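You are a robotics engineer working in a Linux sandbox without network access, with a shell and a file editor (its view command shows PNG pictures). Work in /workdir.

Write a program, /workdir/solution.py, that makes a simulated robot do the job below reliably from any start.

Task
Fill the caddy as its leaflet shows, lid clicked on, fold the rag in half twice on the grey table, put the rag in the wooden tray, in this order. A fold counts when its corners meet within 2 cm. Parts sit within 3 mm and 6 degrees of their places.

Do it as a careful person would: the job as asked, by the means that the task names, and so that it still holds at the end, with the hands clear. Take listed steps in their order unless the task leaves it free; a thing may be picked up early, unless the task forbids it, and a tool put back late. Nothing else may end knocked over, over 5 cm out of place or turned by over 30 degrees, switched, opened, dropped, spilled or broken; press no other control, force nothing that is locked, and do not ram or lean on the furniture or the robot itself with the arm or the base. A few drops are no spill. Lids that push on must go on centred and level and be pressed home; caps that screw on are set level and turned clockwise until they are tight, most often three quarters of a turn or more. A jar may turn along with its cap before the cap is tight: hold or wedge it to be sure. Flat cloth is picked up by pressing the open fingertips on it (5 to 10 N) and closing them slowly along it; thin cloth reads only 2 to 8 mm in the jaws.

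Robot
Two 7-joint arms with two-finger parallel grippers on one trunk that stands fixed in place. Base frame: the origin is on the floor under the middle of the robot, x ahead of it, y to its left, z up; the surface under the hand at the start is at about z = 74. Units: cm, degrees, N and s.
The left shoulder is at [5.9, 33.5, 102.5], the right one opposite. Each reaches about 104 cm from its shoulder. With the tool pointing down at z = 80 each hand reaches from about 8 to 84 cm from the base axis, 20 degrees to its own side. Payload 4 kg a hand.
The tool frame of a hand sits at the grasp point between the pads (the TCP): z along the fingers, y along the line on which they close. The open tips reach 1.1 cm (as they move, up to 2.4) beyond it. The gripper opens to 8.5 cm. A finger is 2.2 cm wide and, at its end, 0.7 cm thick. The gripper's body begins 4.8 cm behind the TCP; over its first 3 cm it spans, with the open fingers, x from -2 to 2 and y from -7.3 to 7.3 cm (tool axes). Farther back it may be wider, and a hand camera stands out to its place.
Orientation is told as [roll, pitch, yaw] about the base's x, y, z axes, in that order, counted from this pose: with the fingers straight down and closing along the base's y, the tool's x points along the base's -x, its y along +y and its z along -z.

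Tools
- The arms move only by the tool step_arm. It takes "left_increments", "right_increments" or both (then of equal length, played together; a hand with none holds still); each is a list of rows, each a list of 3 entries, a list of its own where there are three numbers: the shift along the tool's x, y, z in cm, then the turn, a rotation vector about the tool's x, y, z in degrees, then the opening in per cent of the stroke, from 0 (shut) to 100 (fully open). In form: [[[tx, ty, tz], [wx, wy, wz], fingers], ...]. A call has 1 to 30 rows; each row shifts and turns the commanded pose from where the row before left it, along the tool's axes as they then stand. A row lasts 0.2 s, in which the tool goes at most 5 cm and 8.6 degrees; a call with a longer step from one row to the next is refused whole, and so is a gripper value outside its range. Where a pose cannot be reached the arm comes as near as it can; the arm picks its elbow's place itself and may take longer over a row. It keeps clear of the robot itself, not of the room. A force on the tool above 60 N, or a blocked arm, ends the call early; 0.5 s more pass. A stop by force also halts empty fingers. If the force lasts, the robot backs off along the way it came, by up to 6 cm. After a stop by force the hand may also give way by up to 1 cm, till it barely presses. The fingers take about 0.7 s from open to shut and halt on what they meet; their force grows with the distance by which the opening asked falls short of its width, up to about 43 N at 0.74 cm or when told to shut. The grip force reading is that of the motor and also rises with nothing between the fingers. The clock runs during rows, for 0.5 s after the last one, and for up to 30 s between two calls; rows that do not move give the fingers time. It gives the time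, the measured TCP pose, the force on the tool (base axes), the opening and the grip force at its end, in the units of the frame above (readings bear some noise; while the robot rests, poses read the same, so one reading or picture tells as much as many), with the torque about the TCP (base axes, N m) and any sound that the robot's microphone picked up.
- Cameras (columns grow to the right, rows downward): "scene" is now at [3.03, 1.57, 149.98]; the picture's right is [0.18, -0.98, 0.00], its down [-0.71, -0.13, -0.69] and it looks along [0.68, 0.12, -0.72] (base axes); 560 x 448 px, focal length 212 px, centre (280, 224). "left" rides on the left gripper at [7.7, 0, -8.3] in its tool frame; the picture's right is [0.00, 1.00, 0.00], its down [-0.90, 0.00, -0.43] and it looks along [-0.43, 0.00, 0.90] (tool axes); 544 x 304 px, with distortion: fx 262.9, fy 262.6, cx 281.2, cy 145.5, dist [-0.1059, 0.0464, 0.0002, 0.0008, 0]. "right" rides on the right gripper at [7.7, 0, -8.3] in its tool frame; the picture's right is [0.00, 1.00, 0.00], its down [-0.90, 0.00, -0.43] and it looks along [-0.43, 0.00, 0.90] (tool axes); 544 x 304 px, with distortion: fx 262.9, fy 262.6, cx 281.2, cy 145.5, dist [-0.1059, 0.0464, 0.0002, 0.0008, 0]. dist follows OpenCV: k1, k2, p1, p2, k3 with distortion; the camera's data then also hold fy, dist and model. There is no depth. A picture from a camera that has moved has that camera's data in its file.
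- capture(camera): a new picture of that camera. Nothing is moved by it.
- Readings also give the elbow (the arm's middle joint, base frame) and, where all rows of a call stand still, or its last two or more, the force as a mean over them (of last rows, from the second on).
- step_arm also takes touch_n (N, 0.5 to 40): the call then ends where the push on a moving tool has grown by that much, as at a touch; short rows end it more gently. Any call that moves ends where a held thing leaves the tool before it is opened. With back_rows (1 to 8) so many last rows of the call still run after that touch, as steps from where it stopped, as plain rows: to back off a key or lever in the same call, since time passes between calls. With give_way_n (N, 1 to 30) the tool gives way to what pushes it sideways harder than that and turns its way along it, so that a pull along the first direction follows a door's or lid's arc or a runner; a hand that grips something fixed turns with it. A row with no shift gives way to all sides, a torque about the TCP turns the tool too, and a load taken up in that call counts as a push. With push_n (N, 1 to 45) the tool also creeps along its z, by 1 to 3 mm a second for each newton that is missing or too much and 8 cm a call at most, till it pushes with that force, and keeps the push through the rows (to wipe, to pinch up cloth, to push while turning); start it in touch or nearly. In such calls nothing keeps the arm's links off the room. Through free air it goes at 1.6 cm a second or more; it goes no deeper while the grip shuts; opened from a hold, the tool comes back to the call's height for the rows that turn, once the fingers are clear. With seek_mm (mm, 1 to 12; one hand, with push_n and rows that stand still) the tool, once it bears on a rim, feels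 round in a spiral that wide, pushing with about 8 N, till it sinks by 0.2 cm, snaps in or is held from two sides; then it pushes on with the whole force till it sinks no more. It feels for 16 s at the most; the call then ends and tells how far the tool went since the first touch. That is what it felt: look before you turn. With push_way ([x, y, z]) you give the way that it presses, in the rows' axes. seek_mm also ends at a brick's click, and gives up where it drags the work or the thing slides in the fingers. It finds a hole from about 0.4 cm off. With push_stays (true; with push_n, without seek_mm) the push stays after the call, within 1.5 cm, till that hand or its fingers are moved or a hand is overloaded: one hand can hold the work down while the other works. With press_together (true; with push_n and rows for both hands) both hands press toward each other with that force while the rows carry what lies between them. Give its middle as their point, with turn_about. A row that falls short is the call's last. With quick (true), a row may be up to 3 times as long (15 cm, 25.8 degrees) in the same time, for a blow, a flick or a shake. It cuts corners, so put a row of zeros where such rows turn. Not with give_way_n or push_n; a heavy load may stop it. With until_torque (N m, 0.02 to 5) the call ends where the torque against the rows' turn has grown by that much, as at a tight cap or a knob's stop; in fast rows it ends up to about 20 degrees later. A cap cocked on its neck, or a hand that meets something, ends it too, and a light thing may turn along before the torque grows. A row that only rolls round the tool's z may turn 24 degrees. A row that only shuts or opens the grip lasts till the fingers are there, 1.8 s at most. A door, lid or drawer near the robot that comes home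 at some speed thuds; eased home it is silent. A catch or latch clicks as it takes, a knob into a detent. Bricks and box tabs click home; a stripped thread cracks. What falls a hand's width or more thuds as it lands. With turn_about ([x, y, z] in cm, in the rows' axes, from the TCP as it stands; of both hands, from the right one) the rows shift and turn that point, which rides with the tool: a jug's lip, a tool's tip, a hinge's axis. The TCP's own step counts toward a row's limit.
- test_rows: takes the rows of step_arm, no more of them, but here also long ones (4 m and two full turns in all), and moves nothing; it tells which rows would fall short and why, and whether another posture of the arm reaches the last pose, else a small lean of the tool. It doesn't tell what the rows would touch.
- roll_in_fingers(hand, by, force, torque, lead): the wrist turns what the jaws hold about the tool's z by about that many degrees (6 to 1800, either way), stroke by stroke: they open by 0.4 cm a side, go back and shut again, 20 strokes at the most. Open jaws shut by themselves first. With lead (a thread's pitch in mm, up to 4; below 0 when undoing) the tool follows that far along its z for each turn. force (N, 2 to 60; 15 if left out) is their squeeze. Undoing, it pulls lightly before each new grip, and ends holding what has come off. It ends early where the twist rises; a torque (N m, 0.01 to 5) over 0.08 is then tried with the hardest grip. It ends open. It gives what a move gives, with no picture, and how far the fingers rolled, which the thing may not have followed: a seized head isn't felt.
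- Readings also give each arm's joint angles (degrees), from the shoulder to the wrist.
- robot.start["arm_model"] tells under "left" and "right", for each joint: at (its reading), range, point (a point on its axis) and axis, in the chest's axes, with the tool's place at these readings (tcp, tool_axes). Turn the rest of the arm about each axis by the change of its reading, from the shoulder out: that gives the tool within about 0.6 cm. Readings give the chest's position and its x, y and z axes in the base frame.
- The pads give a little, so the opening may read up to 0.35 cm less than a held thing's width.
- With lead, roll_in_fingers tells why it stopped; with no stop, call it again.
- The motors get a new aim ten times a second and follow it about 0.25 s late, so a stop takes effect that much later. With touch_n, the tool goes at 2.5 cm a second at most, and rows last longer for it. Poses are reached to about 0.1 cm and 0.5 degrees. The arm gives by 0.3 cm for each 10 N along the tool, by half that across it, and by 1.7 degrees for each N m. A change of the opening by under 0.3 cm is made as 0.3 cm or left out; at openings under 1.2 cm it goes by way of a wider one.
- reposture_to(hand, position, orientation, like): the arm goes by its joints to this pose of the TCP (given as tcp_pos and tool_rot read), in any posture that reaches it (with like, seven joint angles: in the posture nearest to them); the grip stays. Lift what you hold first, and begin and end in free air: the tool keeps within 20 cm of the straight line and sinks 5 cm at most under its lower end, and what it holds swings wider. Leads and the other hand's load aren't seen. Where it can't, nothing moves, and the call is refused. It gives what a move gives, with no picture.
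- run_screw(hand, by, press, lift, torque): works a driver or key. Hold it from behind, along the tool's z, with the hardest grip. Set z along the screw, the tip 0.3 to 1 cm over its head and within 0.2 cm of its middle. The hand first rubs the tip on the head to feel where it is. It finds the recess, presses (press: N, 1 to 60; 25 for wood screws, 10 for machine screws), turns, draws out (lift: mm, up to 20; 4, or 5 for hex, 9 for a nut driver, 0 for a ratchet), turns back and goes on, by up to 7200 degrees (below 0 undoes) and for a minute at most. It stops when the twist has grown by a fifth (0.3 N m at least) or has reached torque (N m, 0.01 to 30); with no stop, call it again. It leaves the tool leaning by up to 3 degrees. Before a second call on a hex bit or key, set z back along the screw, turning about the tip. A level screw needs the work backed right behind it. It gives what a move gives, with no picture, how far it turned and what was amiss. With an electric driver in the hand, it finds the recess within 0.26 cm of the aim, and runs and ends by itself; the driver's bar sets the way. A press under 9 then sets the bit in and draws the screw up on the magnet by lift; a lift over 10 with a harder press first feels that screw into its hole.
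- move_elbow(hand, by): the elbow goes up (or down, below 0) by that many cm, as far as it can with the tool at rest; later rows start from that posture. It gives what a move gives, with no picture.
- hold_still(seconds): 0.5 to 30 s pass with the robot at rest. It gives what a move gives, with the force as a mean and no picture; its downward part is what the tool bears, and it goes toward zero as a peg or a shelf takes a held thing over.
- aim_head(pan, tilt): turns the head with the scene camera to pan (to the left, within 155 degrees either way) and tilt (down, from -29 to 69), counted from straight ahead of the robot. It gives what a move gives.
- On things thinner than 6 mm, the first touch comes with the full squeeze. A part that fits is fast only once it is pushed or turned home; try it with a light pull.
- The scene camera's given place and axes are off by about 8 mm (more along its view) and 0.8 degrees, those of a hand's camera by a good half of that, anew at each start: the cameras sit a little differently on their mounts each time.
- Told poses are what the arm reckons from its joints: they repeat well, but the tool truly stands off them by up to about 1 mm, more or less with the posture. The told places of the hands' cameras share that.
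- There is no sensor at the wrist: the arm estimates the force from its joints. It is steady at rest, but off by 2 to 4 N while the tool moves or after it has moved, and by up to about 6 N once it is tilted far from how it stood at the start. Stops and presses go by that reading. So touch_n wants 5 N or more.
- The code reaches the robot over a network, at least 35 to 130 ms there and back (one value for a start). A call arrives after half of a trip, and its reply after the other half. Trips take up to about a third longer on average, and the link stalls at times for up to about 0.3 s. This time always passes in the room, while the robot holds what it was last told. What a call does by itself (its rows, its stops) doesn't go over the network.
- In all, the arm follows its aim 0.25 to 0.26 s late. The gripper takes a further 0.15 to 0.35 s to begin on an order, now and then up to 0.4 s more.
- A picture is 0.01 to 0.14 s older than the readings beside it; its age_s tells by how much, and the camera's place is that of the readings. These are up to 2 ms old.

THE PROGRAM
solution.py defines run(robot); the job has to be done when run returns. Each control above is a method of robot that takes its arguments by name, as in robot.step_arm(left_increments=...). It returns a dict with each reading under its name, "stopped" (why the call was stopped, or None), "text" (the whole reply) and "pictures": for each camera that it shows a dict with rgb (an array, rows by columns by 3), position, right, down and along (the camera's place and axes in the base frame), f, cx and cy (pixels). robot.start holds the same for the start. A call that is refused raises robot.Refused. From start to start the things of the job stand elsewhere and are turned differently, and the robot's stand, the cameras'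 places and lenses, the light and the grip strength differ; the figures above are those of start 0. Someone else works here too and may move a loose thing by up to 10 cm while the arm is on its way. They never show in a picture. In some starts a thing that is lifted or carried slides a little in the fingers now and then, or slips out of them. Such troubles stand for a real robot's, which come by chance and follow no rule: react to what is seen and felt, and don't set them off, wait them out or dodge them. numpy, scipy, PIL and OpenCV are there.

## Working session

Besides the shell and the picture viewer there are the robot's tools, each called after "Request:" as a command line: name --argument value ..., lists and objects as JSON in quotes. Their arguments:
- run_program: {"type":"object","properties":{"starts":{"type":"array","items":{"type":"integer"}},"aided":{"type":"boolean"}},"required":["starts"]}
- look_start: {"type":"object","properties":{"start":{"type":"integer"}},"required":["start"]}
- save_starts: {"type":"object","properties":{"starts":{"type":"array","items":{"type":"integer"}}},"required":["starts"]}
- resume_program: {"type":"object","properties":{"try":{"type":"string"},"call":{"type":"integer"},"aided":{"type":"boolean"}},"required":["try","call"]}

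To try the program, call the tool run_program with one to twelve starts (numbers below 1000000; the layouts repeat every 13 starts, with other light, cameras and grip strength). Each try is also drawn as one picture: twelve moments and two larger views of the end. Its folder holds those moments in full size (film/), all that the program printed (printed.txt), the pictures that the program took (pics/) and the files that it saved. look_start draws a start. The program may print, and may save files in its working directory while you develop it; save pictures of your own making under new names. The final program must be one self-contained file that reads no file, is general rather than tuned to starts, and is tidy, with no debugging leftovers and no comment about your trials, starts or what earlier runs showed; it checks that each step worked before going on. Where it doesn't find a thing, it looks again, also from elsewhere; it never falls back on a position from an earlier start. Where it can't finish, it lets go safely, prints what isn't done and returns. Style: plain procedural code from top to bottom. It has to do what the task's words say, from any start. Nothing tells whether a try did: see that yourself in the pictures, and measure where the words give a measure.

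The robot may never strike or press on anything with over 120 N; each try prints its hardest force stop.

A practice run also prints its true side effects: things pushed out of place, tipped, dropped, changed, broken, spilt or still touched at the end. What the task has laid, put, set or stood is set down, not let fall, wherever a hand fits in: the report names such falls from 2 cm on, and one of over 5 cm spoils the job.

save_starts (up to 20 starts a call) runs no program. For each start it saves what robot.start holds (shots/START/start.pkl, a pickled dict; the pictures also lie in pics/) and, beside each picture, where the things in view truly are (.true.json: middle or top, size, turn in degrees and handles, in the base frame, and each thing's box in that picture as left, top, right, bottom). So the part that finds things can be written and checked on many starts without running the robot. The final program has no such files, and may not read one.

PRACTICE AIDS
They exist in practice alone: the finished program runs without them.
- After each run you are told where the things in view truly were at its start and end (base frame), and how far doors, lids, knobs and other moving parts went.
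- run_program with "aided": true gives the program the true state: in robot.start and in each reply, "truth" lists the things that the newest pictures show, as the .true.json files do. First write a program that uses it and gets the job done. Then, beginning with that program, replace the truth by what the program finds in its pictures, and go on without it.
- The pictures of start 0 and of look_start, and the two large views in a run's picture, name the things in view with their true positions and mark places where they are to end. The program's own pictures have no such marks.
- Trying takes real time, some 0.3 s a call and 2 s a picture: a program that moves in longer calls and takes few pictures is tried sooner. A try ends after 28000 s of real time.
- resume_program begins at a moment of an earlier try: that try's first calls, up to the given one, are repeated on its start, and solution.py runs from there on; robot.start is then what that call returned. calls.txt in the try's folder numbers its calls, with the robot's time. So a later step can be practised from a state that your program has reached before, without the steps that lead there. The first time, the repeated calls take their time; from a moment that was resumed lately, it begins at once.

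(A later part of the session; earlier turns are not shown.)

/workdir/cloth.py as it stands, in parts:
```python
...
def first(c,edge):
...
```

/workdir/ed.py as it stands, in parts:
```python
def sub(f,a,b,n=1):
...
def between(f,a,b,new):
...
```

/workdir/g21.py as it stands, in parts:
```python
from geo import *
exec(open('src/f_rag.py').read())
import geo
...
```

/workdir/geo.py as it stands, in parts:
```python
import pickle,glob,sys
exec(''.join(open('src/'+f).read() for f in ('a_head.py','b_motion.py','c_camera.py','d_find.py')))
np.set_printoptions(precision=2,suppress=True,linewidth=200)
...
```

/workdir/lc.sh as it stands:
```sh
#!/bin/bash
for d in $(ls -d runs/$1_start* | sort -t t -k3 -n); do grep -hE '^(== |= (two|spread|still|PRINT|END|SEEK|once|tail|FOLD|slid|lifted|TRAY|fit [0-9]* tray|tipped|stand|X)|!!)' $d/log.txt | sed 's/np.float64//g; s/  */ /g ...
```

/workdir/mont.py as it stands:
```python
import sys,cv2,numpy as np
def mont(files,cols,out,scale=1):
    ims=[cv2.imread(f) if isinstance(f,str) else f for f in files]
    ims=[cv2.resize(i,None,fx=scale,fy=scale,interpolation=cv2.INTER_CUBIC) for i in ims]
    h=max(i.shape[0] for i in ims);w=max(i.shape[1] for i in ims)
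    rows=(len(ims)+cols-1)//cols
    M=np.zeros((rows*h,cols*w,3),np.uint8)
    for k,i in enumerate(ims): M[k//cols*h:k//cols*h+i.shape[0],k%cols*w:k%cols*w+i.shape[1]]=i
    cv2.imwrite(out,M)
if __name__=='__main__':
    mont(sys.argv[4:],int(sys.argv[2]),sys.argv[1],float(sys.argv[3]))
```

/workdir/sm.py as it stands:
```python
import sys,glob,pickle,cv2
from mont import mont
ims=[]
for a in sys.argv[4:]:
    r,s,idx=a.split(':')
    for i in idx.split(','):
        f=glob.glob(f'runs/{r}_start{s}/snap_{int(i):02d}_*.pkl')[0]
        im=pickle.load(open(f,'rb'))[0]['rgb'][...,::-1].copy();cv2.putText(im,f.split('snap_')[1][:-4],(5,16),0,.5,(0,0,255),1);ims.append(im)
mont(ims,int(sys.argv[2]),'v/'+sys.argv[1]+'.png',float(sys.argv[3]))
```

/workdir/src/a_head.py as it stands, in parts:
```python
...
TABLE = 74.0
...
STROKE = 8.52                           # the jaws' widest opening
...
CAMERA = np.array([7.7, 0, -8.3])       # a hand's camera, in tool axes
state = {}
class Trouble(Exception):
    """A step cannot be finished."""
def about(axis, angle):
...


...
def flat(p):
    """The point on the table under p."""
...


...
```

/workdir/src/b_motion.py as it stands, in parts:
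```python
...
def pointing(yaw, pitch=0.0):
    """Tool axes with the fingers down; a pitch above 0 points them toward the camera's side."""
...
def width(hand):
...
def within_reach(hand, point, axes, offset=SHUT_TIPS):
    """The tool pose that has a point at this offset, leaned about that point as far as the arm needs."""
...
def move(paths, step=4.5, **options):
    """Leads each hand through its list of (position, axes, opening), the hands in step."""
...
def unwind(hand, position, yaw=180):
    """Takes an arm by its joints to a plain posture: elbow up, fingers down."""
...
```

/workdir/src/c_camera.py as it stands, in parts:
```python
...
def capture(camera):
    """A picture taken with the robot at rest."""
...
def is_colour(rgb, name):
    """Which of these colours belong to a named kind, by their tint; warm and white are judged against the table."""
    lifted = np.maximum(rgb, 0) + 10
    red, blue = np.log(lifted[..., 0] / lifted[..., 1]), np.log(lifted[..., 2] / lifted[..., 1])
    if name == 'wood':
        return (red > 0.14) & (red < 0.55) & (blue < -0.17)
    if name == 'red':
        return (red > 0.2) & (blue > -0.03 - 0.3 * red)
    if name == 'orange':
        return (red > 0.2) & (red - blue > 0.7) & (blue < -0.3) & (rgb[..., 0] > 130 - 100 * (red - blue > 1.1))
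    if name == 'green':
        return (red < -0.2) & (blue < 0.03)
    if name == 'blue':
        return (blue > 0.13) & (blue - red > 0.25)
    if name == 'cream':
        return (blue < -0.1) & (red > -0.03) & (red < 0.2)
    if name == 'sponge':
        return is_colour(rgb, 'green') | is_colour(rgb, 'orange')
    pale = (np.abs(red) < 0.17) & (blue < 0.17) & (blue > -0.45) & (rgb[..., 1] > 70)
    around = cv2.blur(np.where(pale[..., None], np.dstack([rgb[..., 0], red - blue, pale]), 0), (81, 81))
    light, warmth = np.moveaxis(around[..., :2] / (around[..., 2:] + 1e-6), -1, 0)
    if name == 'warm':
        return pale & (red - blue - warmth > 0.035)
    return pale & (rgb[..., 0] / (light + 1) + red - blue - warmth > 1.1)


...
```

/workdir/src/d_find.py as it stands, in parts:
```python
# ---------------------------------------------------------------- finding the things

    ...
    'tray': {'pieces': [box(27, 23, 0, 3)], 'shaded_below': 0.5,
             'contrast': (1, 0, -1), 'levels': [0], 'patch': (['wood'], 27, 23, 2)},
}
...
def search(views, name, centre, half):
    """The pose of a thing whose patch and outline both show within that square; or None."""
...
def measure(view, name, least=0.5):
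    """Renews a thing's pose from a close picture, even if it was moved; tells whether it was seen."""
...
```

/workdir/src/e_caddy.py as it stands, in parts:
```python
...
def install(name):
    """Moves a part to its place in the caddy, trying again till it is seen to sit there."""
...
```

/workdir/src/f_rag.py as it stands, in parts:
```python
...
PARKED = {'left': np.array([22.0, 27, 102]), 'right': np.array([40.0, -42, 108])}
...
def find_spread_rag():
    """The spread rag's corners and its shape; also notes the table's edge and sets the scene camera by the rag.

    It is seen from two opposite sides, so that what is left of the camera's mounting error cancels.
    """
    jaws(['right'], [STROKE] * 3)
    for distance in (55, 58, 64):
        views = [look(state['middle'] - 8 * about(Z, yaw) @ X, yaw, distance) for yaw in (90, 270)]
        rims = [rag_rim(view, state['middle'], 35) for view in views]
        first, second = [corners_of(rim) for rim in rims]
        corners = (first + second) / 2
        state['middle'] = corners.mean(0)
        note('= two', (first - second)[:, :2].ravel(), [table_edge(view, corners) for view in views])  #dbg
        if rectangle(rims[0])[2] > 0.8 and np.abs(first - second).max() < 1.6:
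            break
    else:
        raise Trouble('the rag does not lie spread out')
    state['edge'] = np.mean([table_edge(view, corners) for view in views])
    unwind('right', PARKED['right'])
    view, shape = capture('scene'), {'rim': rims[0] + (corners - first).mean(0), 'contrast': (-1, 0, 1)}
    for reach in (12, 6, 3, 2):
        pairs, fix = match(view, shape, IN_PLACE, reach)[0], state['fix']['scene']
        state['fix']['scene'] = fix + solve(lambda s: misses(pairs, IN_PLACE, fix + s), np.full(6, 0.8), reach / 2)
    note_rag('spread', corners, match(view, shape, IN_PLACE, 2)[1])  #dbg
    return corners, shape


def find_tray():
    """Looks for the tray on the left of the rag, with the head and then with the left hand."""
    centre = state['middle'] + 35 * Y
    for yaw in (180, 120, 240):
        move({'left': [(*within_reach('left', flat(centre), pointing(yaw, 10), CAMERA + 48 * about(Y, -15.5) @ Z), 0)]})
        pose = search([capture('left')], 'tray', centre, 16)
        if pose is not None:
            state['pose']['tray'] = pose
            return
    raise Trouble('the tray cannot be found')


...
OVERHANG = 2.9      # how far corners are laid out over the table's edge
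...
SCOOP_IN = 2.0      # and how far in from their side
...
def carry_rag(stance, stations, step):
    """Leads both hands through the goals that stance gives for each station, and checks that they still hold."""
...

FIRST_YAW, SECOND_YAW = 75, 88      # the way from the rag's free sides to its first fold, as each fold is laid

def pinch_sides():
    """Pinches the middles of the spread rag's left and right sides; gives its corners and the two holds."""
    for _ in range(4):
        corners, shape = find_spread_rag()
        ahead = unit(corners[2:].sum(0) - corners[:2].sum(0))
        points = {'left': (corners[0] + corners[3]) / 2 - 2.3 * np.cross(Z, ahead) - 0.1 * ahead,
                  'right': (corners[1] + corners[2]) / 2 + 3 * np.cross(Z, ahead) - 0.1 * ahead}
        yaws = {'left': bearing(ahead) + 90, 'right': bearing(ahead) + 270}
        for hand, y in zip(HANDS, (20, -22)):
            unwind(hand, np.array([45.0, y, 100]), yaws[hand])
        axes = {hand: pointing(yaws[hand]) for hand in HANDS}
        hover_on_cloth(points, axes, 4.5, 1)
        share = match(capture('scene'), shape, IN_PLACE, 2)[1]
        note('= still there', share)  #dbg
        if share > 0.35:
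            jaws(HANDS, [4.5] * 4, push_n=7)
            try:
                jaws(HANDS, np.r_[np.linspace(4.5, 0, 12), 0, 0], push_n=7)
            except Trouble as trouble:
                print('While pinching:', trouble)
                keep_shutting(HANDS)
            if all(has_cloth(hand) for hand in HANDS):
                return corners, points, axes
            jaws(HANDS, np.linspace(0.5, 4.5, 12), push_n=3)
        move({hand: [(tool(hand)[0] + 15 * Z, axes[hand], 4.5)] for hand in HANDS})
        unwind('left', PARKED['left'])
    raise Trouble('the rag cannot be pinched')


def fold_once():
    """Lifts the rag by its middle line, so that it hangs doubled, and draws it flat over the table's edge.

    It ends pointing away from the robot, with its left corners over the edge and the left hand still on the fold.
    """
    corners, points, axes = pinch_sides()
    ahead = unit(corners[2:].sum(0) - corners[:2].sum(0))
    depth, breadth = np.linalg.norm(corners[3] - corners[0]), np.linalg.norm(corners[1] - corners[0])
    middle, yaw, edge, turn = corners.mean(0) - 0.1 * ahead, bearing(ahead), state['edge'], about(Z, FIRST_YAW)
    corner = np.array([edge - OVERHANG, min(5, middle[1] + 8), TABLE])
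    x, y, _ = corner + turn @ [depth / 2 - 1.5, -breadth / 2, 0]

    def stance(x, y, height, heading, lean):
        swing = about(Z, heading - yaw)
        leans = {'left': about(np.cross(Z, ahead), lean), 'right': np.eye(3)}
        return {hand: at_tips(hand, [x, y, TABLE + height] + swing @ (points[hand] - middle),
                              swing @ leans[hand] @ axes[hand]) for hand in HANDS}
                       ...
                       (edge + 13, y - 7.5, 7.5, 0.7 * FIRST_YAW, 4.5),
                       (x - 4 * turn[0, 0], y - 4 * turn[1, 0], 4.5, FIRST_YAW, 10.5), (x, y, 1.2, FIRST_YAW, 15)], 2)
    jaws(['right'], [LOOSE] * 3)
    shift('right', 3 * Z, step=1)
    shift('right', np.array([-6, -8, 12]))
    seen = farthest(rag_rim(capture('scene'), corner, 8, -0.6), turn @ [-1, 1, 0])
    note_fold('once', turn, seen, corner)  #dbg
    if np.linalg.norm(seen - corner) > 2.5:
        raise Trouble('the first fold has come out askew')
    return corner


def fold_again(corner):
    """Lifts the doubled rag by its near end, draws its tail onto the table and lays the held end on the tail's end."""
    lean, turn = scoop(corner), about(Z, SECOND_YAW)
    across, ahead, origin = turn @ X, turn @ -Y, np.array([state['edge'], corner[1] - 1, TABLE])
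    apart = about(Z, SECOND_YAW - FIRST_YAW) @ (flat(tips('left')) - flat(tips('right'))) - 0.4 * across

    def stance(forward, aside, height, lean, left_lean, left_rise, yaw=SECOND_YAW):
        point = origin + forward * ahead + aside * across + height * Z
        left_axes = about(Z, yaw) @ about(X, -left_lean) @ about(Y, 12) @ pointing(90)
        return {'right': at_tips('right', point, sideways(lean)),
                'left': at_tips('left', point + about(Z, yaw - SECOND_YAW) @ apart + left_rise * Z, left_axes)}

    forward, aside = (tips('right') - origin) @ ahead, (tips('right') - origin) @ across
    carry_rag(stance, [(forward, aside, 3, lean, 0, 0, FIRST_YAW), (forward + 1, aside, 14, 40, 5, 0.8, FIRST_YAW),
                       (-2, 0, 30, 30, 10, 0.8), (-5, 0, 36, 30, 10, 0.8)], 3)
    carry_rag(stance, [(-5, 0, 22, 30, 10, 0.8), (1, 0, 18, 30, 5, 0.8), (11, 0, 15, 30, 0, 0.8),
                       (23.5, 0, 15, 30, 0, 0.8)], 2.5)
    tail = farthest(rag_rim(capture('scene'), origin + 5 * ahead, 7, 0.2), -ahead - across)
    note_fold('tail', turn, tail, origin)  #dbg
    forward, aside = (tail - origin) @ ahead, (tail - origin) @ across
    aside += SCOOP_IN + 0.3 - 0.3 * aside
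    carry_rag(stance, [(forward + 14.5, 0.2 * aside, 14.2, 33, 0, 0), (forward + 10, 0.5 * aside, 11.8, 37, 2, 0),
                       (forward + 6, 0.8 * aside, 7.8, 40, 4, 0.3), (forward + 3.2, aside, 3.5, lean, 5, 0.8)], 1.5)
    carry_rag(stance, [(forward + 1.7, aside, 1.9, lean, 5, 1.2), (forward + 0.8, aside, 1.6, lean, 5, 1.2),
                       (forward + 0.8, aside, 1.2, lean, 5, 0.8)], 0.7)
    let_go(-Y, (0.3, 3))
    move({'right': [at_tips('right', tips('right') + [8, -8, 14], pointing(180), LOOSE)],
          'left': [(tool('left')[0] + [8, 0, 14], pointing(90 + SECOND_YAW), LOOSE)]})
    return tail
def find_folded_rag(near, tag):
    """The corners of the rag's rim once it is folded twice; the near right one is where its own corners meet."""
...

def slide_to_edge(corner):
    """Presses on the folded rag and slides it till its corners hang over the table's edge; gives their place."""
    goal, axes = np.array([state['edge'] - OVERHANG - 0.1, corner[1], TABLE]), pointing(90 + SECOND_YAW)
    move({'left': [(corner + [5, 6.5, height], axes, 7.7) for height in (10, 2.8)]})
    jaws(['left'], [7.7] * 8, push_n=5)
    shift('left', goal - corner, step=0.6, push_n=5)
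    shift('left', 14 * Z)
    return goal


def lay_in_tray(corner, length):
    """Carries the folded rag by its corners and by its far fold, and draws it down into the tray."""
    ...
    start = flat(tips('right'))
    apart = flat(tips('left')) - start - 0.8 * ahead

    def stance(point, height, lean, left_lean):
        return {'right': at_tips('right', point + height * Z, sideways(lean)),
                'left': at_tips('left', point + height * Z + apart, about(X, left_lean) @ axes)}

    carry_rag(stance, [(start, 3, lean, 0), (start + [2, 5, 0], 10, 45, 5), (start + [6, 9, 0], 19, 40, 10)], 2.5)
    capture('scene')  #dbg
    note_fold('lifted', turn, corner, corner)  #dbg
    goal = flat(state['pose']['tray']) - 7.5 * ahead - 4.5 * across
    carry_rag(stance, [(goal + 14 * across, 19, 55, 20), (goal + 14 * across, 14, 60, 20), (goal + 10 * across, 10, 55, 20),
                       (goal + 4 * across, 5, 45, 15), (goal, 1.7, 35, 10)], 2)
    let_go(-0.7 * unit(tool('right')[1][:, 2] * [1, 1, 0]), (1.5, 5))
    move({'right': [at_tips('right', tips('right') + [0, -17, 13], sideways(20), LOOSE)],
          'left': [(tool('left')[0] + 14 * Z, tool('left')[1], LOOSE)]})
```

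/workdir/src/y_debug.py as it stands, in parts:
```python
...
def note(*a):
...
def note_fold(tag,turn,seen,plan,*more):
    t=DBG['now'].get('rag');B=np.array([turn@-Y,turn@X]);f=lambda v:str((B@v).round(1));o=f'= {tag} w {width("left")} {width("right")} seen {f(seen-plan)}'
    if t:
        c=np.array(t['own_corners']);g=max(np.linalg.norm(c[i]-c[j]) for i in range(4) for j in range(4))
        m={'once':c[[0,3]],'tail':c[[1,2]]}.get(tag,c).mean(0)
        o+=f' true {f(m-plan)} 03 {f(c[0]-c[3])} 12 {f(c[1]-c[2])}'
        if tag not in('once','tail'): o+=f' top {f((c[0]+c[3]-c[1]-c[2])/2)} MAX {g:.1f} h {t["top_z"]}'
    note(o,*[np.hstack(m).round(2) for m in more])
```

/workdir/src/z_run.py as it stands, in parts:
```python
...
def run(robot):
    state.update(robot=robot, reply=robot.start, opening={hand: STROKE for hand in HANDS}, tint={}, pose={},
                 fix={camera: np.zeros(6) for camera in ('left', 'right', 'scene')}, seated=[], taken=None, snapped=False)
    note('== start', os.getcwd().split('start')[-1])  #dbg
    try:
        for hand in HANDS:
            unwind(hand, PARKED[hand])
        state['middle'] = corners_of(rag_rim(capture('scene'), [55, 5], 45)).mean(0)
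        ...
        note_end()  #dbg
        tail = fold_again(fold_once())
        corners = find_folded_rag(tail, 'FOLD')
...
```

View /workdir/v/a.png

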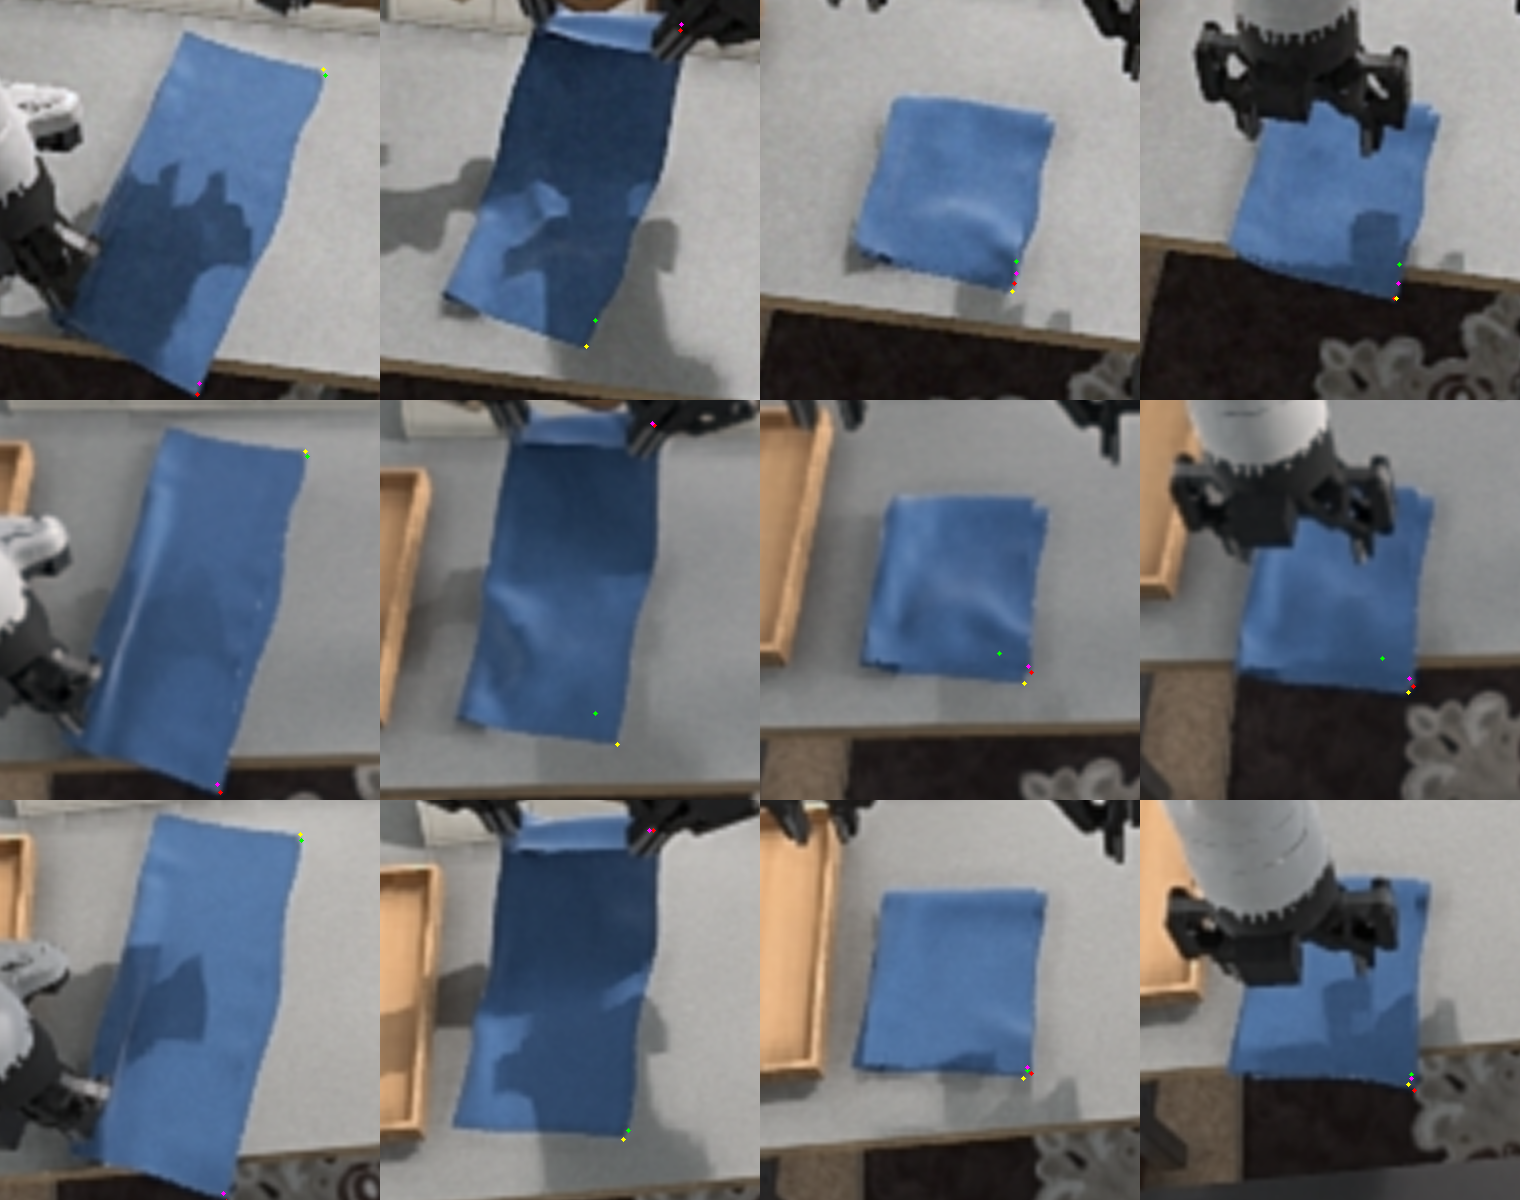

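```bash
cd /workdir && rm -f v/a.png; python3 sm.py a 2 1 036:58:33,36 036:61:35,38 036:55:30,33; ls runs/036_start58/film
```

```text
00_0s.png
01_24s.png
02_46s.png
03_68s.png
04_96s.png
05_123s.png
06_157s.png
07_202s.png
08_245s.png
09_278s.png
10_332s.png
11_380s.png
```

View /workdir/v/a.png

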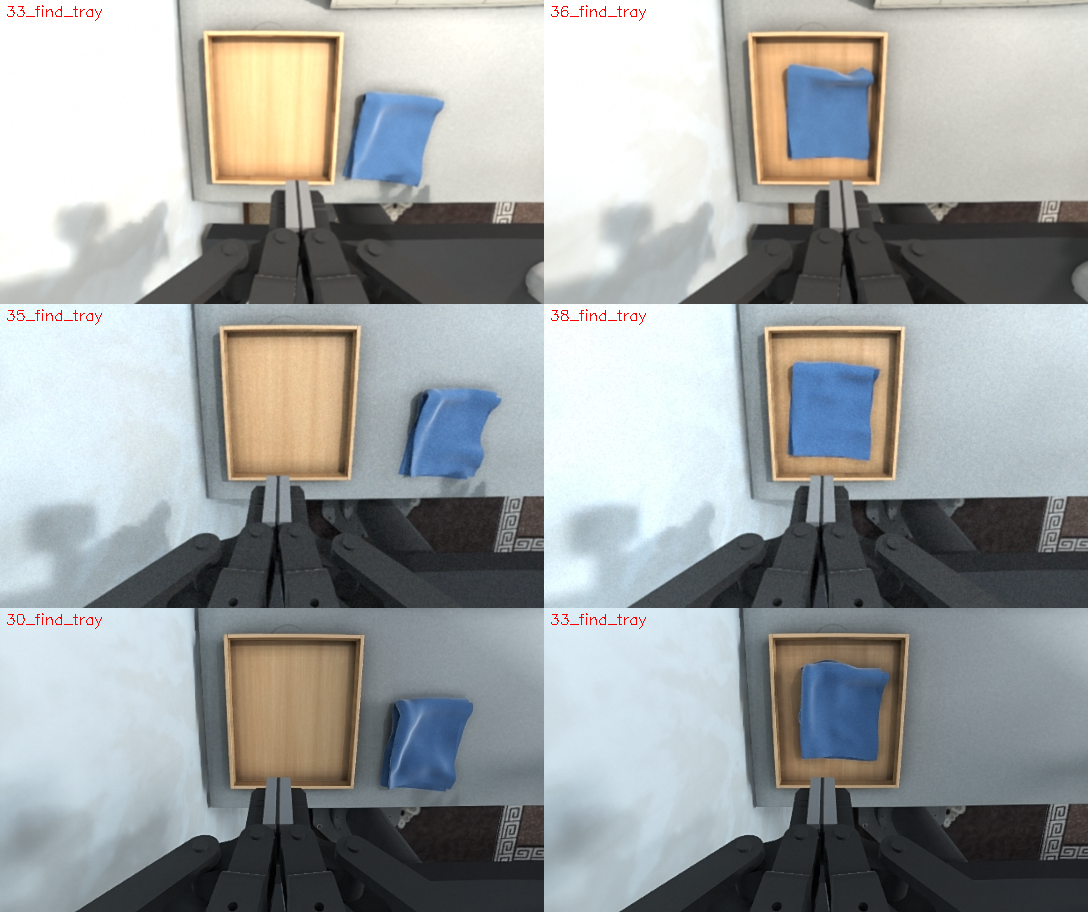

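```bash
cd /workdir && python3 - <<'E'
from ed import *
sub('c_camera.py',"    if name == 'red':","    if name == 'beech':\n        return (red > 0.02) & (red < 0.55) & (blue < -0.12)\n    if name == 'red':")
sub('d_find.py',"(['wood'], 27","(['beech'], 27")
f='f_rag.py'
between(f,"def find_tray","# -------",'''def look_with_left(target, yaw):
    position, axes = within_reach('left', flat(target), pointing(yaw, 10), CAMERA + 48 * about(Y, -15.5) @ Z)
    move({'left': [(position, axes, STROKE)]})
    return capture('left')


def find_tray():
    """Looks for the tray on the left of the rag, with the head and then with the left hand."""
    centre = state['middle'] + 35 * Y
    for yaw in (None, 180, 140, 220):
        pose = search([capture('scene') if yaw is None else look_with_left(centre, yaw)], 'tray', centre, 18)
        if pose is not None:
            state['pose']['tray'] = pose
            return
    raise Trouble('the tray cannot be found')


''')
sub(f,'''        points = {'left': (corners[0] + corners[3]) / 2 - 2.3 * np.cross(Z, ahead) - 0.1 * ahead,
                  'right': (corners[1] + corners[2]) / 2 + 3 * np.cross(Z, ahead) - 0.1 * ahead}
''','''        left, right = (corners[0] + corners[3]) / 2, (corners[1] + corners[2]) / 2
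        askew = 0.18 * (left - right) @ ahead
        points = {'left': left - 2.3 * np.cross(Z, ahead) - (0.27 + askew) * ahead,
                  'right': right + 3 * np.cross(Z, ahead) - (0.27 - askew) * ahead}
''')
sub(f,"corners.mean(0) - 0.1 * ahead, bearing","corners.mean(0) - 0.27 * ahead, bearing")
sub(f,"    unwind('right', PARKED['right'])\n    view, shape","    unwind('right', PARKED['right'])\n    view, shape")
sub(f,"        raise Trouble('the first fold has come out askew')\n    return corner","        raise Trouble('the first fold has come out askew')\n    return (corner + seen) / 2 + 0.2 * Y")
sub(f,"np.array([state['edge'], corner[1] - 1, TABLE])","np.array([state['edge'], min(corner[1] - 1, state['pose']['tray'][1] - 32), TABLE])")
sub(f,"- 0.4 * across\n","- SLACK * across\n    out = max(-OUT, 18.5 - state['edge'])\n")
between(f,"    carry_rag(stance, [(forward, aside, 3","    tail = far",'''    carry_rag(stance, [(forward, aside, 3, lean, 0, 0, FIRST_YAW), (forward + 1, aside, 14, 40, 5, DZ, FIRST_YAW),
                       (-2, 0, 30, 30, 10, DZ), (out, 0, TOP, 30, 10, DZ)], 3)
    peek('top', turn, origin)  #dbg
    carry_rag(stance, [(out, 0, 22, 30, 10, DZ)], 2.5)
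    peek('low', turn, origin)  #dbg
    carry_rag(stance, [(1, 0, 18, 30, 5, DZ), (11, 0, 15, 30, 0, DZ), (23.5, 0, 15, 30, 0, DZ)], 2.5)
''')
sub(f,"(tail - origin) @ ahead, (tail - origin) @ across\n    aside += SCOOP_IN + 0.3 - 0.3 * aside","(tail - origin) @ ahead - 0.1, (tail - origin) @ across - 0.25\n    aside += SCOOP_IN + 0.4 - 0.15 * aside")
sub(f,"FIRST_YAW, SECOND_YAW =","SLACK, OUT, DZ, TOP = 0.4, 9, 0.4, 37\nFIRST_YAW, SECOND_YAW =")
sub(f,"goal, axes = np.array([state['edge'] - OVERHANG - 0.1, corner[1], TABLE])","goal, axes = np.array([state['edge'] - OVERHANG - 0.1, y, TABLE])")
sub(f,"def slide_to_edge(corner):","def slide_to_edge(corner, y):")
sub(f,"    capture('scene')  #dbg\n","    measure(capture('scene'), 'tray', 0.3)\n")
sub(f,"    corners, points, axes = pinch_sides()\n","    corners, points, axes = pinch_sides()\n")
sub(f,"        corners, shape = find_spread_rag()\n","        corners, shape = find_spread_rag()\n        find_tray()\n")
f='z_run.py'
between(f,"        tail = fold_again","    except",'''        first = fold_once()
        corners = find_folded_rag(fold_again(first), 'FOLD')
        find_tray()
        corner = slide_to_edge(corners[1], min(first[1] - 0.5, state['pose']['tray'][1] - 29))
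        find_folded_rag(corner, 'slid')
        lay_in_tray(corner, np.linalg.norm(corners[2] - corners[1]))
        unwind('right', PARKED['right'])
        measure(look_with_left(state['pose']['tray'], 180), 'tray')
        note_fold('TRAY', about(Z, SECOND_YAW), corner, state['pose']['tray'][:3])  #dbg
''')
open('src/y_debug.py','a').write('''def peek(tag,turn,origin): pass
''')
sub('y_debug.py',"o=f'= {tag} w {width(\"left\")} {width(\"right\")} seen {f(seen-plan)}'","o=f'= {tag} w {width(\"left\")} {width(\"right\")}'+(f' seen {f(seen-plan)}' if tag not in('TRAY','lifted') else '')")
open('x3.py','w').write('''def install(name): pass
def note_end(): pass
K=int(os.getcwd().split('start')[-1])
def peek(tag,turn,origin):
    r=state['robot'].capture(camera='right');t={t['name']:t for t in r.get('truth',[])}.get('rag')
    if t:
        B=np.array([turn@-Y,turn@X,Z]);c=(np.array(t['own_corners'])-origin)@B.T;note('= X',tag,c[1].round(1),c[2].round(1))
''')
E
python3 build.py x3.py && python3 mock2.py 4 0
```

```text
1384 lines
= TRAY w 10.02 3.9 true [  2.7 -32.1] 03 [-30.   -1.9] 12 [-30.  -2.] top [-3.5 36. ] MAX 47.8 h 74.3
= TRAY w 10.02 3.9 true [  1. -36.] 03 [-30.   -0.2] 12 [-30.   -0.2] top [-1.4 36.2] MAX 47.7 h 74.3
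mock ok 4 112.0 []
mock ok 0 114.7 []
```

Request:
run_program --starts '[52,55,58,62,53,56]' --aided true

```text
start 52: the program ran to its end; ended at 199 s after 92 calls; force stops 0; side effects: none; picture: runs/037_start52/film.png
truly, at the start (base frame, cm): paste caddy middle [49.2, -24.7, 75.4], turned -88.0 degrees; paste jar middle [71.3, -11.2, 77.0], turned 64.0 degrees; sponge damper middle [70.8, -19.3, 75.7], turned -79.0 degrees; round brush middle [60.2, -26.9, 75.9], turned -76.0 degrees; jar lid middle [80.4, -25.3, 74.7], turned -108.0 degrees; rag middle [59.5, 10.2, 74.1], its own corners [[44.0, 29.0, 74.1], [44.1, -7.2, 74.1], [74.1, -8.0, 74.1], [74.0, 28.2, 74.3]], 100% lying open; grey table top [70.3, 11.0, 74.0], turned -90.0 degrees; wooden tray top [59.3, 46.5, 74.5], turned -90.0 degrees; brush rest middle [59.7, -25.4, 74.9], turned -76.0 degrees; wooden tray middle [59.3, 46.5, 75.5], turned -90.0 degrees; leaflet middle [88.9, 11.3, 87.3], turned -91.0 degrees
truly, at the end (base frame, cm): paste caddy middle [49.2, -24.7, 75.4], turned -88.0 degrees; paste jar middle [71.3, -11.2, 77.0], turned 64.0 degrees; sponge damper middle [70.8, -19.3, 75.7], turned -79.0 degrees; round brush middle [60.2, -26.9, 75.9], turned -76.0 degrees; jar lid middle [80.4, -25.3, 74.7], turned -108.0 degrees; rag middle [60.7, 43.2, 75.0], its own corners [[52.0, 36.0, 74.8], [52.1, 36.4, 74.6], [51.5, 36.9, 74.6], [52.2, 37.1, 74.9]], 26% lying open; grey table top [70.3, 11.0, 74.0], turned -90.0 degrees; wooden tray top [59.3, 46.5, 74.5], turned -90.0 degrees; wooden tray middle [59.3, 46.5, 75.5], turned -90.0 degrees; brush rest middle [59.7, -25.4, 74.9], turned -76.0 degrees
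truly, parts that move: light switch rocker turns from -7 (shut) to 7 (open) degrees: 7 at the start, 7 to 7 on the way, 7 at the end

start 55: the program ran to its end; ended at 197 s after 91 calls; force stops 0; side effects: none; picture: runs/037_start55/film.png
truly, at the start (base frame, cm): paste caddy middle [45.9, -30.1, 75.4], turned -63.0 degrees; paste jar middle [67.7, -31.6, 77.0], turned 69.0 degrees; sponge damper middle [80.6, -36.9, 75.7], turned -163.0 degrees; round brush middle [60.0, -30.7, 75.9], turned -80.0 degrees; jar lid middle [69.1, -44.3, 74.7], turned 120.0 degrees; rag middle [56.0, 3.4, 74.1], its own corners [[40.9, 22.5, 74.1], [40.2, -13.7, 74.1], [70.2, -15.1, 74.1], [70.9, 21.1, 74.3]], 100% lying open; grey table top [65.3, 1.0, 74.0], turned -90.0 degrees; wooden tray top [54.3, 36.5, 74.5], turned -90.0 degrees; brush rest middle [59.6, -29.3, 74.9], turned -80.0 degrees
truly, at the end (base frame, cm): paste caddy middle [45.9, -30.1, 75.4], turned -63.0 degrees; paste jar middle [67.7, -31.6, 77.0], turned 69.0 degrees; sponge damper middle [80.6, -36.9, 75.7], turned -163.0 degrees; round brush middle [60.0, -30.7, 75.9], turned -80.0 degrees; jar lid middle [69.1, -44.3, 74.7], turned 120.0 degrees; rag middle [56.2, 33.8, 75.1], its own corners [[47.1, 27.0, 74.8], [47.6, 27.2, 74.6], [46.9, 27.6, 74.6], [48.0, 27.1, 74.9]], 25% lying open; grey table top [65.3, 1.0, 74.0], turned -90.0 degrees; wooden tray top [54.3, 36.5, 74.5], turned -90.0 degrees; wooden tray middle [54.3, 36.5, 75.5], turned -90.0 degrees; brush rest middle [59.6, -29.3, 74.9], turned -80.0 degrees
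truly, parts that move: light switch rocker turns from -7 (shut) to 7 (open) degrees: 7 at the start, 7 to 7 on the way, 7 at the end

start 58: the program ran to its end; ended at 72 s after 35 calls; force stops 0; side effects: none; picture: runs/037_start58/film.png
truly, at the start (base frame, cm): paste caddy middle [34.9, -36.4, 75.4], turned -76.0 degrees; paste jar middle [56.5, -43.9, 77.0], turned 159.0 degrees; sponge damper middle [48.9, -49.3, 75.7], turned 84.0 degrees; round brush middle [51.8, -30.7, 75.9], turned -109.0 degrees; jar lid middle [70.3, -31.9, 74.7], turned -17.0 degrees; rag middle [46.5, -6.0, 74.1], its own corners [[30.4, 12.3, 74.1], [31.6, -23.9, 74.1], [61.6, -23.8, 74.1], [60.4, 12.5, 74.3]], 100% lying open; grey table top [55.3, -4.0, 74.0], turned -90.0 degrees; wooden tray top [44.3, 31.5, 74.5], turned -90.0 degrees; brush rest middle [52.1, -29.2, 74.9], turned -109.0 degrees; leaflet middle [72.6, 1.4, 87.3], turned -87.0 degrees; wooden tray middle [44.3, 31.5, 75.5], turned -90.0 degrees
truly, at the end (base frame, cm): paste caddy middle [34.9, -36.4, 75.4], turned -76.0 degrees; paste jar middle [56.5, -43.9, 77.0], turned 159.0 degrees; sponge damper middle [48.9, -49.3, 75.7], turned 84.0 degrees; round brush middle [51.8, -30.7, 75.9], turned -109.0 degrees; jar lid middle [70.3, -31.9, 74.7], turned -17.0 degrees; rag middle [46.5, -6.0, 74.1], its own corners [[30.4, 12.3, 74.1], [31.6, -23.9, 74.1], [61.6, -23.8, 74.1], [60.4, 12.5, 74.3]], 100% lying open; grey table top [55.3, -4.0, 74.0], turned -90.0 degrees; wooden tray top [44.3, 31.5, 74.5], turned -90.0 degrees; wooden tray middle [44.3, 31.5, 75.5], turned -90.0 degrees

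start 62: the program ran to its end; ended at 210 s after 92 calls; force stops 0; side effects: none; picture: runs/037_start62/film.png
truly, at the start (base frame, cm): paste caddy middle [40.3, -34.6, 75.4], turned -56.0 degrees; paste jar middle [64.2, -27.8, 77.0], turned -100.0 degrees; sponge damper middle [69.5, -37.4, 75.7], turned -107.0 degrees; round brush middle [54.0, -28.5, 75.9], turned -90.0 degrees; jar lid middle [59.9, -37.3, 74.7], turned -167.0 degrees; rag middle [48.5, 6.7, 74.1], its own corners [[32.5, 25.1, 74.1], [33.6, -11.1, 74.1], [63.6, -11.1, 74.1], [62.5, 25.1, 74.3]], 100% lying open; grey table top [60.3, 6.0, 74.0], turned -90.0 degrees; wooden tray top [49.3, 41.5, 74.5], turned -90.0 degrees; brush rest middle [53.8, -27.0, 74.9], turned -90.0 degrees; leaflet middle [77.8, 0.9, 87.3], turned -91.0 degrees; wooden tray middle [49.3, 41.5, 75.5], turned -90.0 degrees
truly, at the end (base frame, cm): paste caddy middle [40.3, -34.6, 75.4], turned -56.0 degrees; paste jar middle [64.2, -27.8, 77.0], turned -100.0 degrees; sponge damper middle [69.5, -37.4, 75.7], turned -107.0 degrees; round brush middle [54.0, -28.5, 75.9], turned -90.0 degrees; jar lid middle [59.9, -37.3, 74.7], turned -167.0 degrees; rag middle [49.5, 40.6, 75.0], its own corners [[40.3, 33.7, 74.9], [41.0, 34.0, 74.6], [40.7, 34.3, 74.7], [40.8, 34.2, 74.8]], 26% lying open; grey table top [60.3, 6.0, 74.0], turned -90.0 degrees; wooden tray top [49.3, 41.5, 74.5], turned -90.0 degrees; light switch rocker middle [76.0, 57.3, 119.3], turned to 7.0 degrees (shut -7.0, open 7.0); wooden tray middle [49.3, 41.5, 75.5], turned -90.0 degrees; brush rest middle [53.8, -27.0, 74.9], turned -90.0 degrees
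truly, parts that move: light switch rocker turns from -7 (shut) to 7 (open) degrees: 7 at the start, 7 to 7 on the way, 7 at the end

start 53: the program ran to its end; ended at 197 s after 91 calls; force stops 0; side effects: none; picture: runs/037_start53/film.png
truly, at the start (base frame, cm): paste caddy middle [46.6, -33.9, 75.4], turned 108.0 degrees; paste jar middle [66.6, -29.0, 77.0], turned 3.0 degrees; sponge damper middle [69.1, -40.0, 75.7], turned -18.0 degrees; round brush middle [59.5, -38.6, 75.9], turned -86.0 degrees; jar lid middle [70.6, -48.4, 74.7], turned 173.0 degrees; rag middle [56.9, -2.7, 74.1], its own corners [[40.3, 15.1, 74.1], [42.6, -21.0, 74.1], [72.6, -20.0, 74.1], [70.3, 16.2, 74.3]], 100% lying open; grey table top [65.3, -4.0, 74.0], turned -90.0 degrees; wooden tray top [54.3, 31.5, 74.5], turned -90.0 degrees; brush rest middle [59.2, -37.1, 74.9], turned -86.0 degrees; wooden tray middle [54.3, 31.5, 75.5], turned -90.0 degrees; leaflet middle [83.3, -3.4, 87.3], turned -89.0 degrees
truly, at the end (base frame, cm): paste caddy middle [46.6, -33.9, 75.4], turned 108.0 degrees; paste jar middle [66.6, -29.0, 77.0], turned 3.0 degrees; sponge damper middle [69.1, -40.0, 75.7], turned -18.0 degrees; round brush middle [59.5, -38.6, 75.9], turned -86.0 degrees; jar lid middle [70.6, -48.4, 74.7], turned 173.0 degrees; rag middle [54.1, 30.7, 75.0], its own corners [[45.0, 23.1, 74.7], [45.9, 24.1, 74.6], [45.1, 24.4, 74.6], [45.5, 24.3, 74.8]], 26% lying open; grey table top [65.3, -4.0, 74.0], turned -90.0 degrees; wooden tray top [54.3, 31.5, 74.5], turned -90.0 degrees; wooden tray middle [54.3, 31.5, 75.5], turned -90.0 degrees; brush rest middle [59.2, -37.1, 74.9], turned -86.0 degrees

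start 56: the program ran to its end; ended at 201 s after 92 calls; force stops 0; side effects: none; picture: runs/037_start56/film.png
truly, at the start (base frame, cm): paste caddy middle [37.7, -38.2, 75.4], turned 91.0 degrees; paste jar middle [52.9, -26.2, 77.0], turned 166.0 degrees; sponge damper middle [58.3, -37.6, 75.7], turned -145.0 degrees; round brush middle [50.0, -41.5, 75.9], turned -89.0 degrees; jar lid middle [68.3, -46.8, 74.7], turned -25.0 degrees; rag middle [51.4, -1.0, 74.1], its own corners [[34.8, 16.9, 74.1], [37.0, -19.3, 74.1], [67.1, -18.3, 74.1], [64.8, 17.8, 74.3]], 100% lying open; grey table top [60.3, -4.0, 74.0], turned -90.0 degrees; wooden tray top [49.3, 31.5, 74.5], turned -90.0 degrees; brush rest middle [49.8, -40.0, 74.9], turned -89.0 degrees; leaflet middle [78.1, 3.1, 87.3], turned -92.0 degrees; wooden tray middle [49.3, 31.5, 75.5], turned -90.0 degrees
truly, at the end (base frame, cm): paste caddy middle [37.7, -38.2, 75.4], turned 91.0 degrees; paste jar middle [52.9, -26.2, 77.0], turned 166.0 degrees; sponge damper middle [58.3, -37.6, 75.7], turned -145.0 degrees; round brush middle [50.0, -41.5, 75.9], turned -89.0 degrees; jar lid middle [68.3, -46.8, 74.7], turned -25.0 degrees; rag middle [48.7, 30.4, 75.1], its own corners [[39.5, 23.4, 75.0], [40.5, 23.7, 74.6], [39.8, 24.2, 74.7], [40.0, 24.3, 74.9]], 25% lying open; grey table top [60.3, -4.0, 74.0], turned -90.0 degrees; wooden tray top [49.3, 31.5, 74.5], turned -90.0 degrees; light switch rocker middle [76.0, 47.3, 119.3], turned to 7.0 degrees (shut -7.0, open 7.0); brush rest middle [49.8, -40.0, 74.9], turned -89.0 degrees; wooden tray middle [49.3, 31.5, 75.5], turned -90.0 degrees
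truly, parts that move: light switch rocker turns from -7 (shut) to 7 (open) degrees: 7 at the start, 7 to 7 on the way, 7 at the end
```

```bash
cd /workdir && ./lc.sh 037 | grep -vE '= (two|still|spread)'
```

```text
== start 52
= fit 10 tray search 0.37 
= once w 0.25 2.45 seen [-0.5 0.5] true [0.1 0.8] 03 [-0.5 -0.7] 12 [-0.8 -0.3]
= X top [-5.2 2.5 6. ] [-8.3 3.1 5.5]
= X low [-5.3 2.1 -9.1] [-7.1 2.2 -9.7]
= tail w 0.25 0.28 seen [4.3 1.8] true [4.2 1.5] 03 [-0.5 -0.3] 12 [0.7 -0.4]
= FOLD w 2.45 2.35 seen [-0.7 -0.3] true [-0.2 -0.4] 03 [-0.7 -0.8] 12 [0.7 -0.5] top [-0.3 0. ] MAX 1.1 h 76.7 [-6.75 18.47 15.18 0.93]
= fit 15 tray search 0.56 err [-2.19 2.46 0. ] 90.0
= slid w 7.67 2.35 seen [0. -0.5] true [0.6 -0.1] 03 [-0.7 -0.8] 12 [0.7 -0.5] top [-0.3 0. ] MAX 1.1 h 76.7 [-5.86 18.73 15.23 0.83]
= fit 17 tray 0.62 err [1.52 2.59 0. ] 90.4
= lifted w 0.35 0.4 true [7.2 9.2] 03 [-0.6 -0.6] 12 [0.9 -0.3] top [-0.3 -0.2] MAX 1.4 h 95.9
= fit 18 tray 0.47 err [1.74 -1.63 0. ] 89.9
= fit 18 tray search 0.50 err [-0.3 0.33 0. ] -0.1
= TRAY w 8.53 2.4 true [-6.7 -9.8] 03 [-0.2 -1.1] 12 [0.6 -0.5] top [0.3 -0.1] MAX 1.1 h 77.7
== start 53
= fit 10 tray search 0.79 err [-0.1 0.63 0. ] -0.3
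= once w 0.2 2.39 seen [-0.1 -0.4] true [0.4 0.4] 03 [-0.5 -0.8] 12 [-0.7 -0.3]
= X top [-6.9 3.3 6. ] [-8.6 3.3 5.5]
= X low [-5.7 2.7 -9. ] [-7.8 2.9 -9.5]
= tail w 0.2 0.24 seen [4.2 1.2] true [4.3 0.9] 03 [-0.6 -0.4] 12 [0.8 -0.3]
= FOLD w 2.39 2.37 seen [-0.2 -0.9] true [0.1 -0.5] 03 [-0.5 -0.9] 12 [0.9 -0.3] top [-0.2 -0.2] MAX 1.1 h 77.4 [-3.67 18.5 15.23 0.94]
= fit 15 tray search 0.75 err [-0.09 0.64 0. ] -0.2
= slid w 7.69 2.37 seen [-0.7 -0.1] true [0.4 0.5] 03 [-0.5 -0.8] 12 [0.8 -0.3] top [-0.2 -0.2] MAX 1.0 h 77.4 [-4.46 18.9 15.68 0.75]
= fit 17 tray 0.86 err [-0.1 0.64 0. ] -0.2
= lifted w 0.41 0.41 true [6.4 9.9] 03 [-0.5 -0.7] 12 [0.9 -0.2] top [-0.3 -0.3] MAX 1.5 h 95.4
= fit 18 tray 0.51 err [0.43 0.25 0. ] -0.6
= TRAY w 8.53 2.44 true [-9.1 -7.6] 03 [-0.5 -1.2] 12 [0.8 -0.3] top [-0.2 -0.6] MAX 1.3 h 77.2
== start 55
= fit 10 tray search 0.68 err [0.01 0.1 0. ] 0.2
= once w 0.23 2.41 seen [-0.1 -0.2] true [0.5 -0.1] 03 [-0.8 -0.2] 12 [-0.8 -0.3]
= X top [-6.4 1.7 6. ] [-8.4 2.5 5.1]
= X low [-5.4 1.6 -9. ] [-6.9 2.6 -9.9]
= tail w 0.29 0.33 seen [4.4 1.4] true [4.4 0.8] 03 [-1. -0.2] 12 [0.9 -0.7]
= FOLD w 2.37 2.44 seen [-0.2 -0.7] true [0.1 -0.9] 03 [-1.2 0.1] 12 [0.9 -0.7] top [0.1 -0.2] MAX 1.3 h 76.7 [-4.09 18.45 15.36 0.94]
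= fit 15 tray search 0.58 err [-1. 2.1 0. ] 89.8
= slid w 7.68 2.44 seen [-0.5 -0.3] true [0.4 -0.2] 03 [-1.1 0.1] 12 [0.9 -0.7] top [0. -0.2] MAX 1.3 h 76.7 [-4.4 18.96 15.37 0.77]
= fit 17 tray 0.84 err [2.02 2.08 0. ] 90.1
= lifted w 0.4 0.4 true [6.6 9.5] 03 [-1.2 -0.1] 12 [1.1 -0.4] top [-0. -0.3] MAX 1.3 h 95.4
= fit 18 tray 0.47 err [1.93 2.09 0. ] 89.9
= fit 18 tray search 0.50 err [-0.04 -0.05 0. ] 0.0
= TRAY w 8.52 2.41 true [-6.5 -9.6] 03 [-0.9 -0.1] 12 [0.7 -0.4] top [0.3 -0.3] MAX 1.2 h 78.0
== start 56
= fit 10 tray search 0.67 err [1.93 2.3 0. ] 90.0
!! t=81.5 {'push_n': 7} | l [49.75 14.72 76.56] [-0.1 0.0 92.2] F[1.7 1.1 1.2] w0.48 J[22 44 -1 101 1 36 65] | r [51.53 -15.52 76.5] [0.2 -0.1 -87.5] F[-2.3 0.3 0.7] w0.24 J[20 45 -1 98 2 37 70] stopped in row 11 (left h
= PRINT While pinching: stopped in row 11 (left hand): the held thing left the tool; the commanded pose is now the measured one
= once w 0.24 2.44 seen [-0.6 0.1] true [0.1 0.7] 03 [-0.5 -0.6] 12 [-0.9 -0.4]
= X top [-5.3 1.6 6.3] [-8.2 2.8 5.5]
= X low [-4.5 1.6 -8.7] [-6.9 2.7 -9.6]
= tail w 0.24 0.24 seen [4.7 2. ] true [4.8 1.7] 03 [-0.5 -0.3] 12 [0.7 -0.6]
= FOLD w 2.4 2.4 seen [-0.7 -0.3] true [-0.2 -0.4] 03 [-0.8 -0.7] 12 [0.8 -0.5] top [-0.4 -0.1] MAX 1.3 h 76.6 [-8.37 18.25 14.96 0.94]
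= fit 15 tray search 0.73 err [-0.04 0.29 0. ] -0.0
= slid w 7.68 2.4 seen [-0.2 -0.3] true [0.6 -0.2] 03 [-0.8 -0.7] 12 [0.7 -0.6] top [-0.7 0. ] MAX 1.4 h 76.6 [-7.93 18.78 14.99 0.69]
= fit 17 tray 0.94 err [0.01 0.28 0. ] 0.1
= lifted w 0.44 0.48 true [6.8 9.3] 03 [-0.7 -0.6] 12 [1.1 -0.4] top [-0.8 -0.1] MAX 1.8 h 96.2
= fit 18 tray 0.99 err [-0.05 0.3 0. ] -0.3
= TRAY w 8.48 2.4 true [-9. -7.6] 03 [-0.5 -0.9] 12 [0.7 -0.5] top [-0.4 -0.1] MAX 1.1 h 77.5
== start 58
!! t=71.3 | r [44.56 -22.89 126.92] [-1.0 -0.4 101.3] F[0.3 0.5 0.7] w8.51 J[11 16 -6 45 1 117 -94] ['right hand out of reach, approached as far as the arm can: row 22 (row 22: joint 6 at its end (1 is at the shoulder); 
!! GAVE UP a pose is out of reach
== start 62
= fit 10 tray search 0.35 err [0.22 2.81 0. ] -0.3
= once w 0.24 2.4 seen [-0.1 0.6] true [-0.3 0.9] 03 [-0.5 -0.5] 12 [-0.7 -0.4]
= X top [-6.6 1.4 6.2] [-9. 2.5 5.5]
= X low [-6.4 1.1 -8.7] [-8.1 1.8 -9.5]
= tail w 0.24 0.24 seen [4.2 1.2] true [4. 0.9] 03 [-0.5 -0.3] 12 [0.8 -0.5]
= FOLD w 2.37 2.4 seen [-0.3 -0.5] true [-0.2 -0.4] 03 [-0.7 -0.5] 12 [0.8 -0.5] top [-0.2 -0.3] MAX 1.3 h 76.8 [-6.34 18.29 15.13 0.94]
= fit 15 tray search 0.69 err [0.26 0.43 0. ] 0.1
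= slid w 7.68 2.4 seen [-0.1 -0.1] true [0.2 0.1] 03 [-0.7 -0.5] 12 [0.8 -0.6] top [-0.4 -0.2] MAX 1.2 h 76.9 [-6.17 18.59 15.21 0.72]
= fit 17 tray 0.97 err [0.27 0.44 0. ] 0.2
= lifted w 0.4 0.4 true [6.4 9.6] 03 [-0.5 -0.4] 12 [0.9 -0.3] top [-0.5 -0.2] MAX 1.3 h 95.6
= fit 18 tray 0.99 err [0.24 -0.87 0. ] -0.0
= TRAY w 8.48 2.4 true [-8.5 -8.6] 03 [-0.5 -0.5] 12 [0.3 -0.3] top [-0.3 -0.2] MAX 0.8 h 77.2
```

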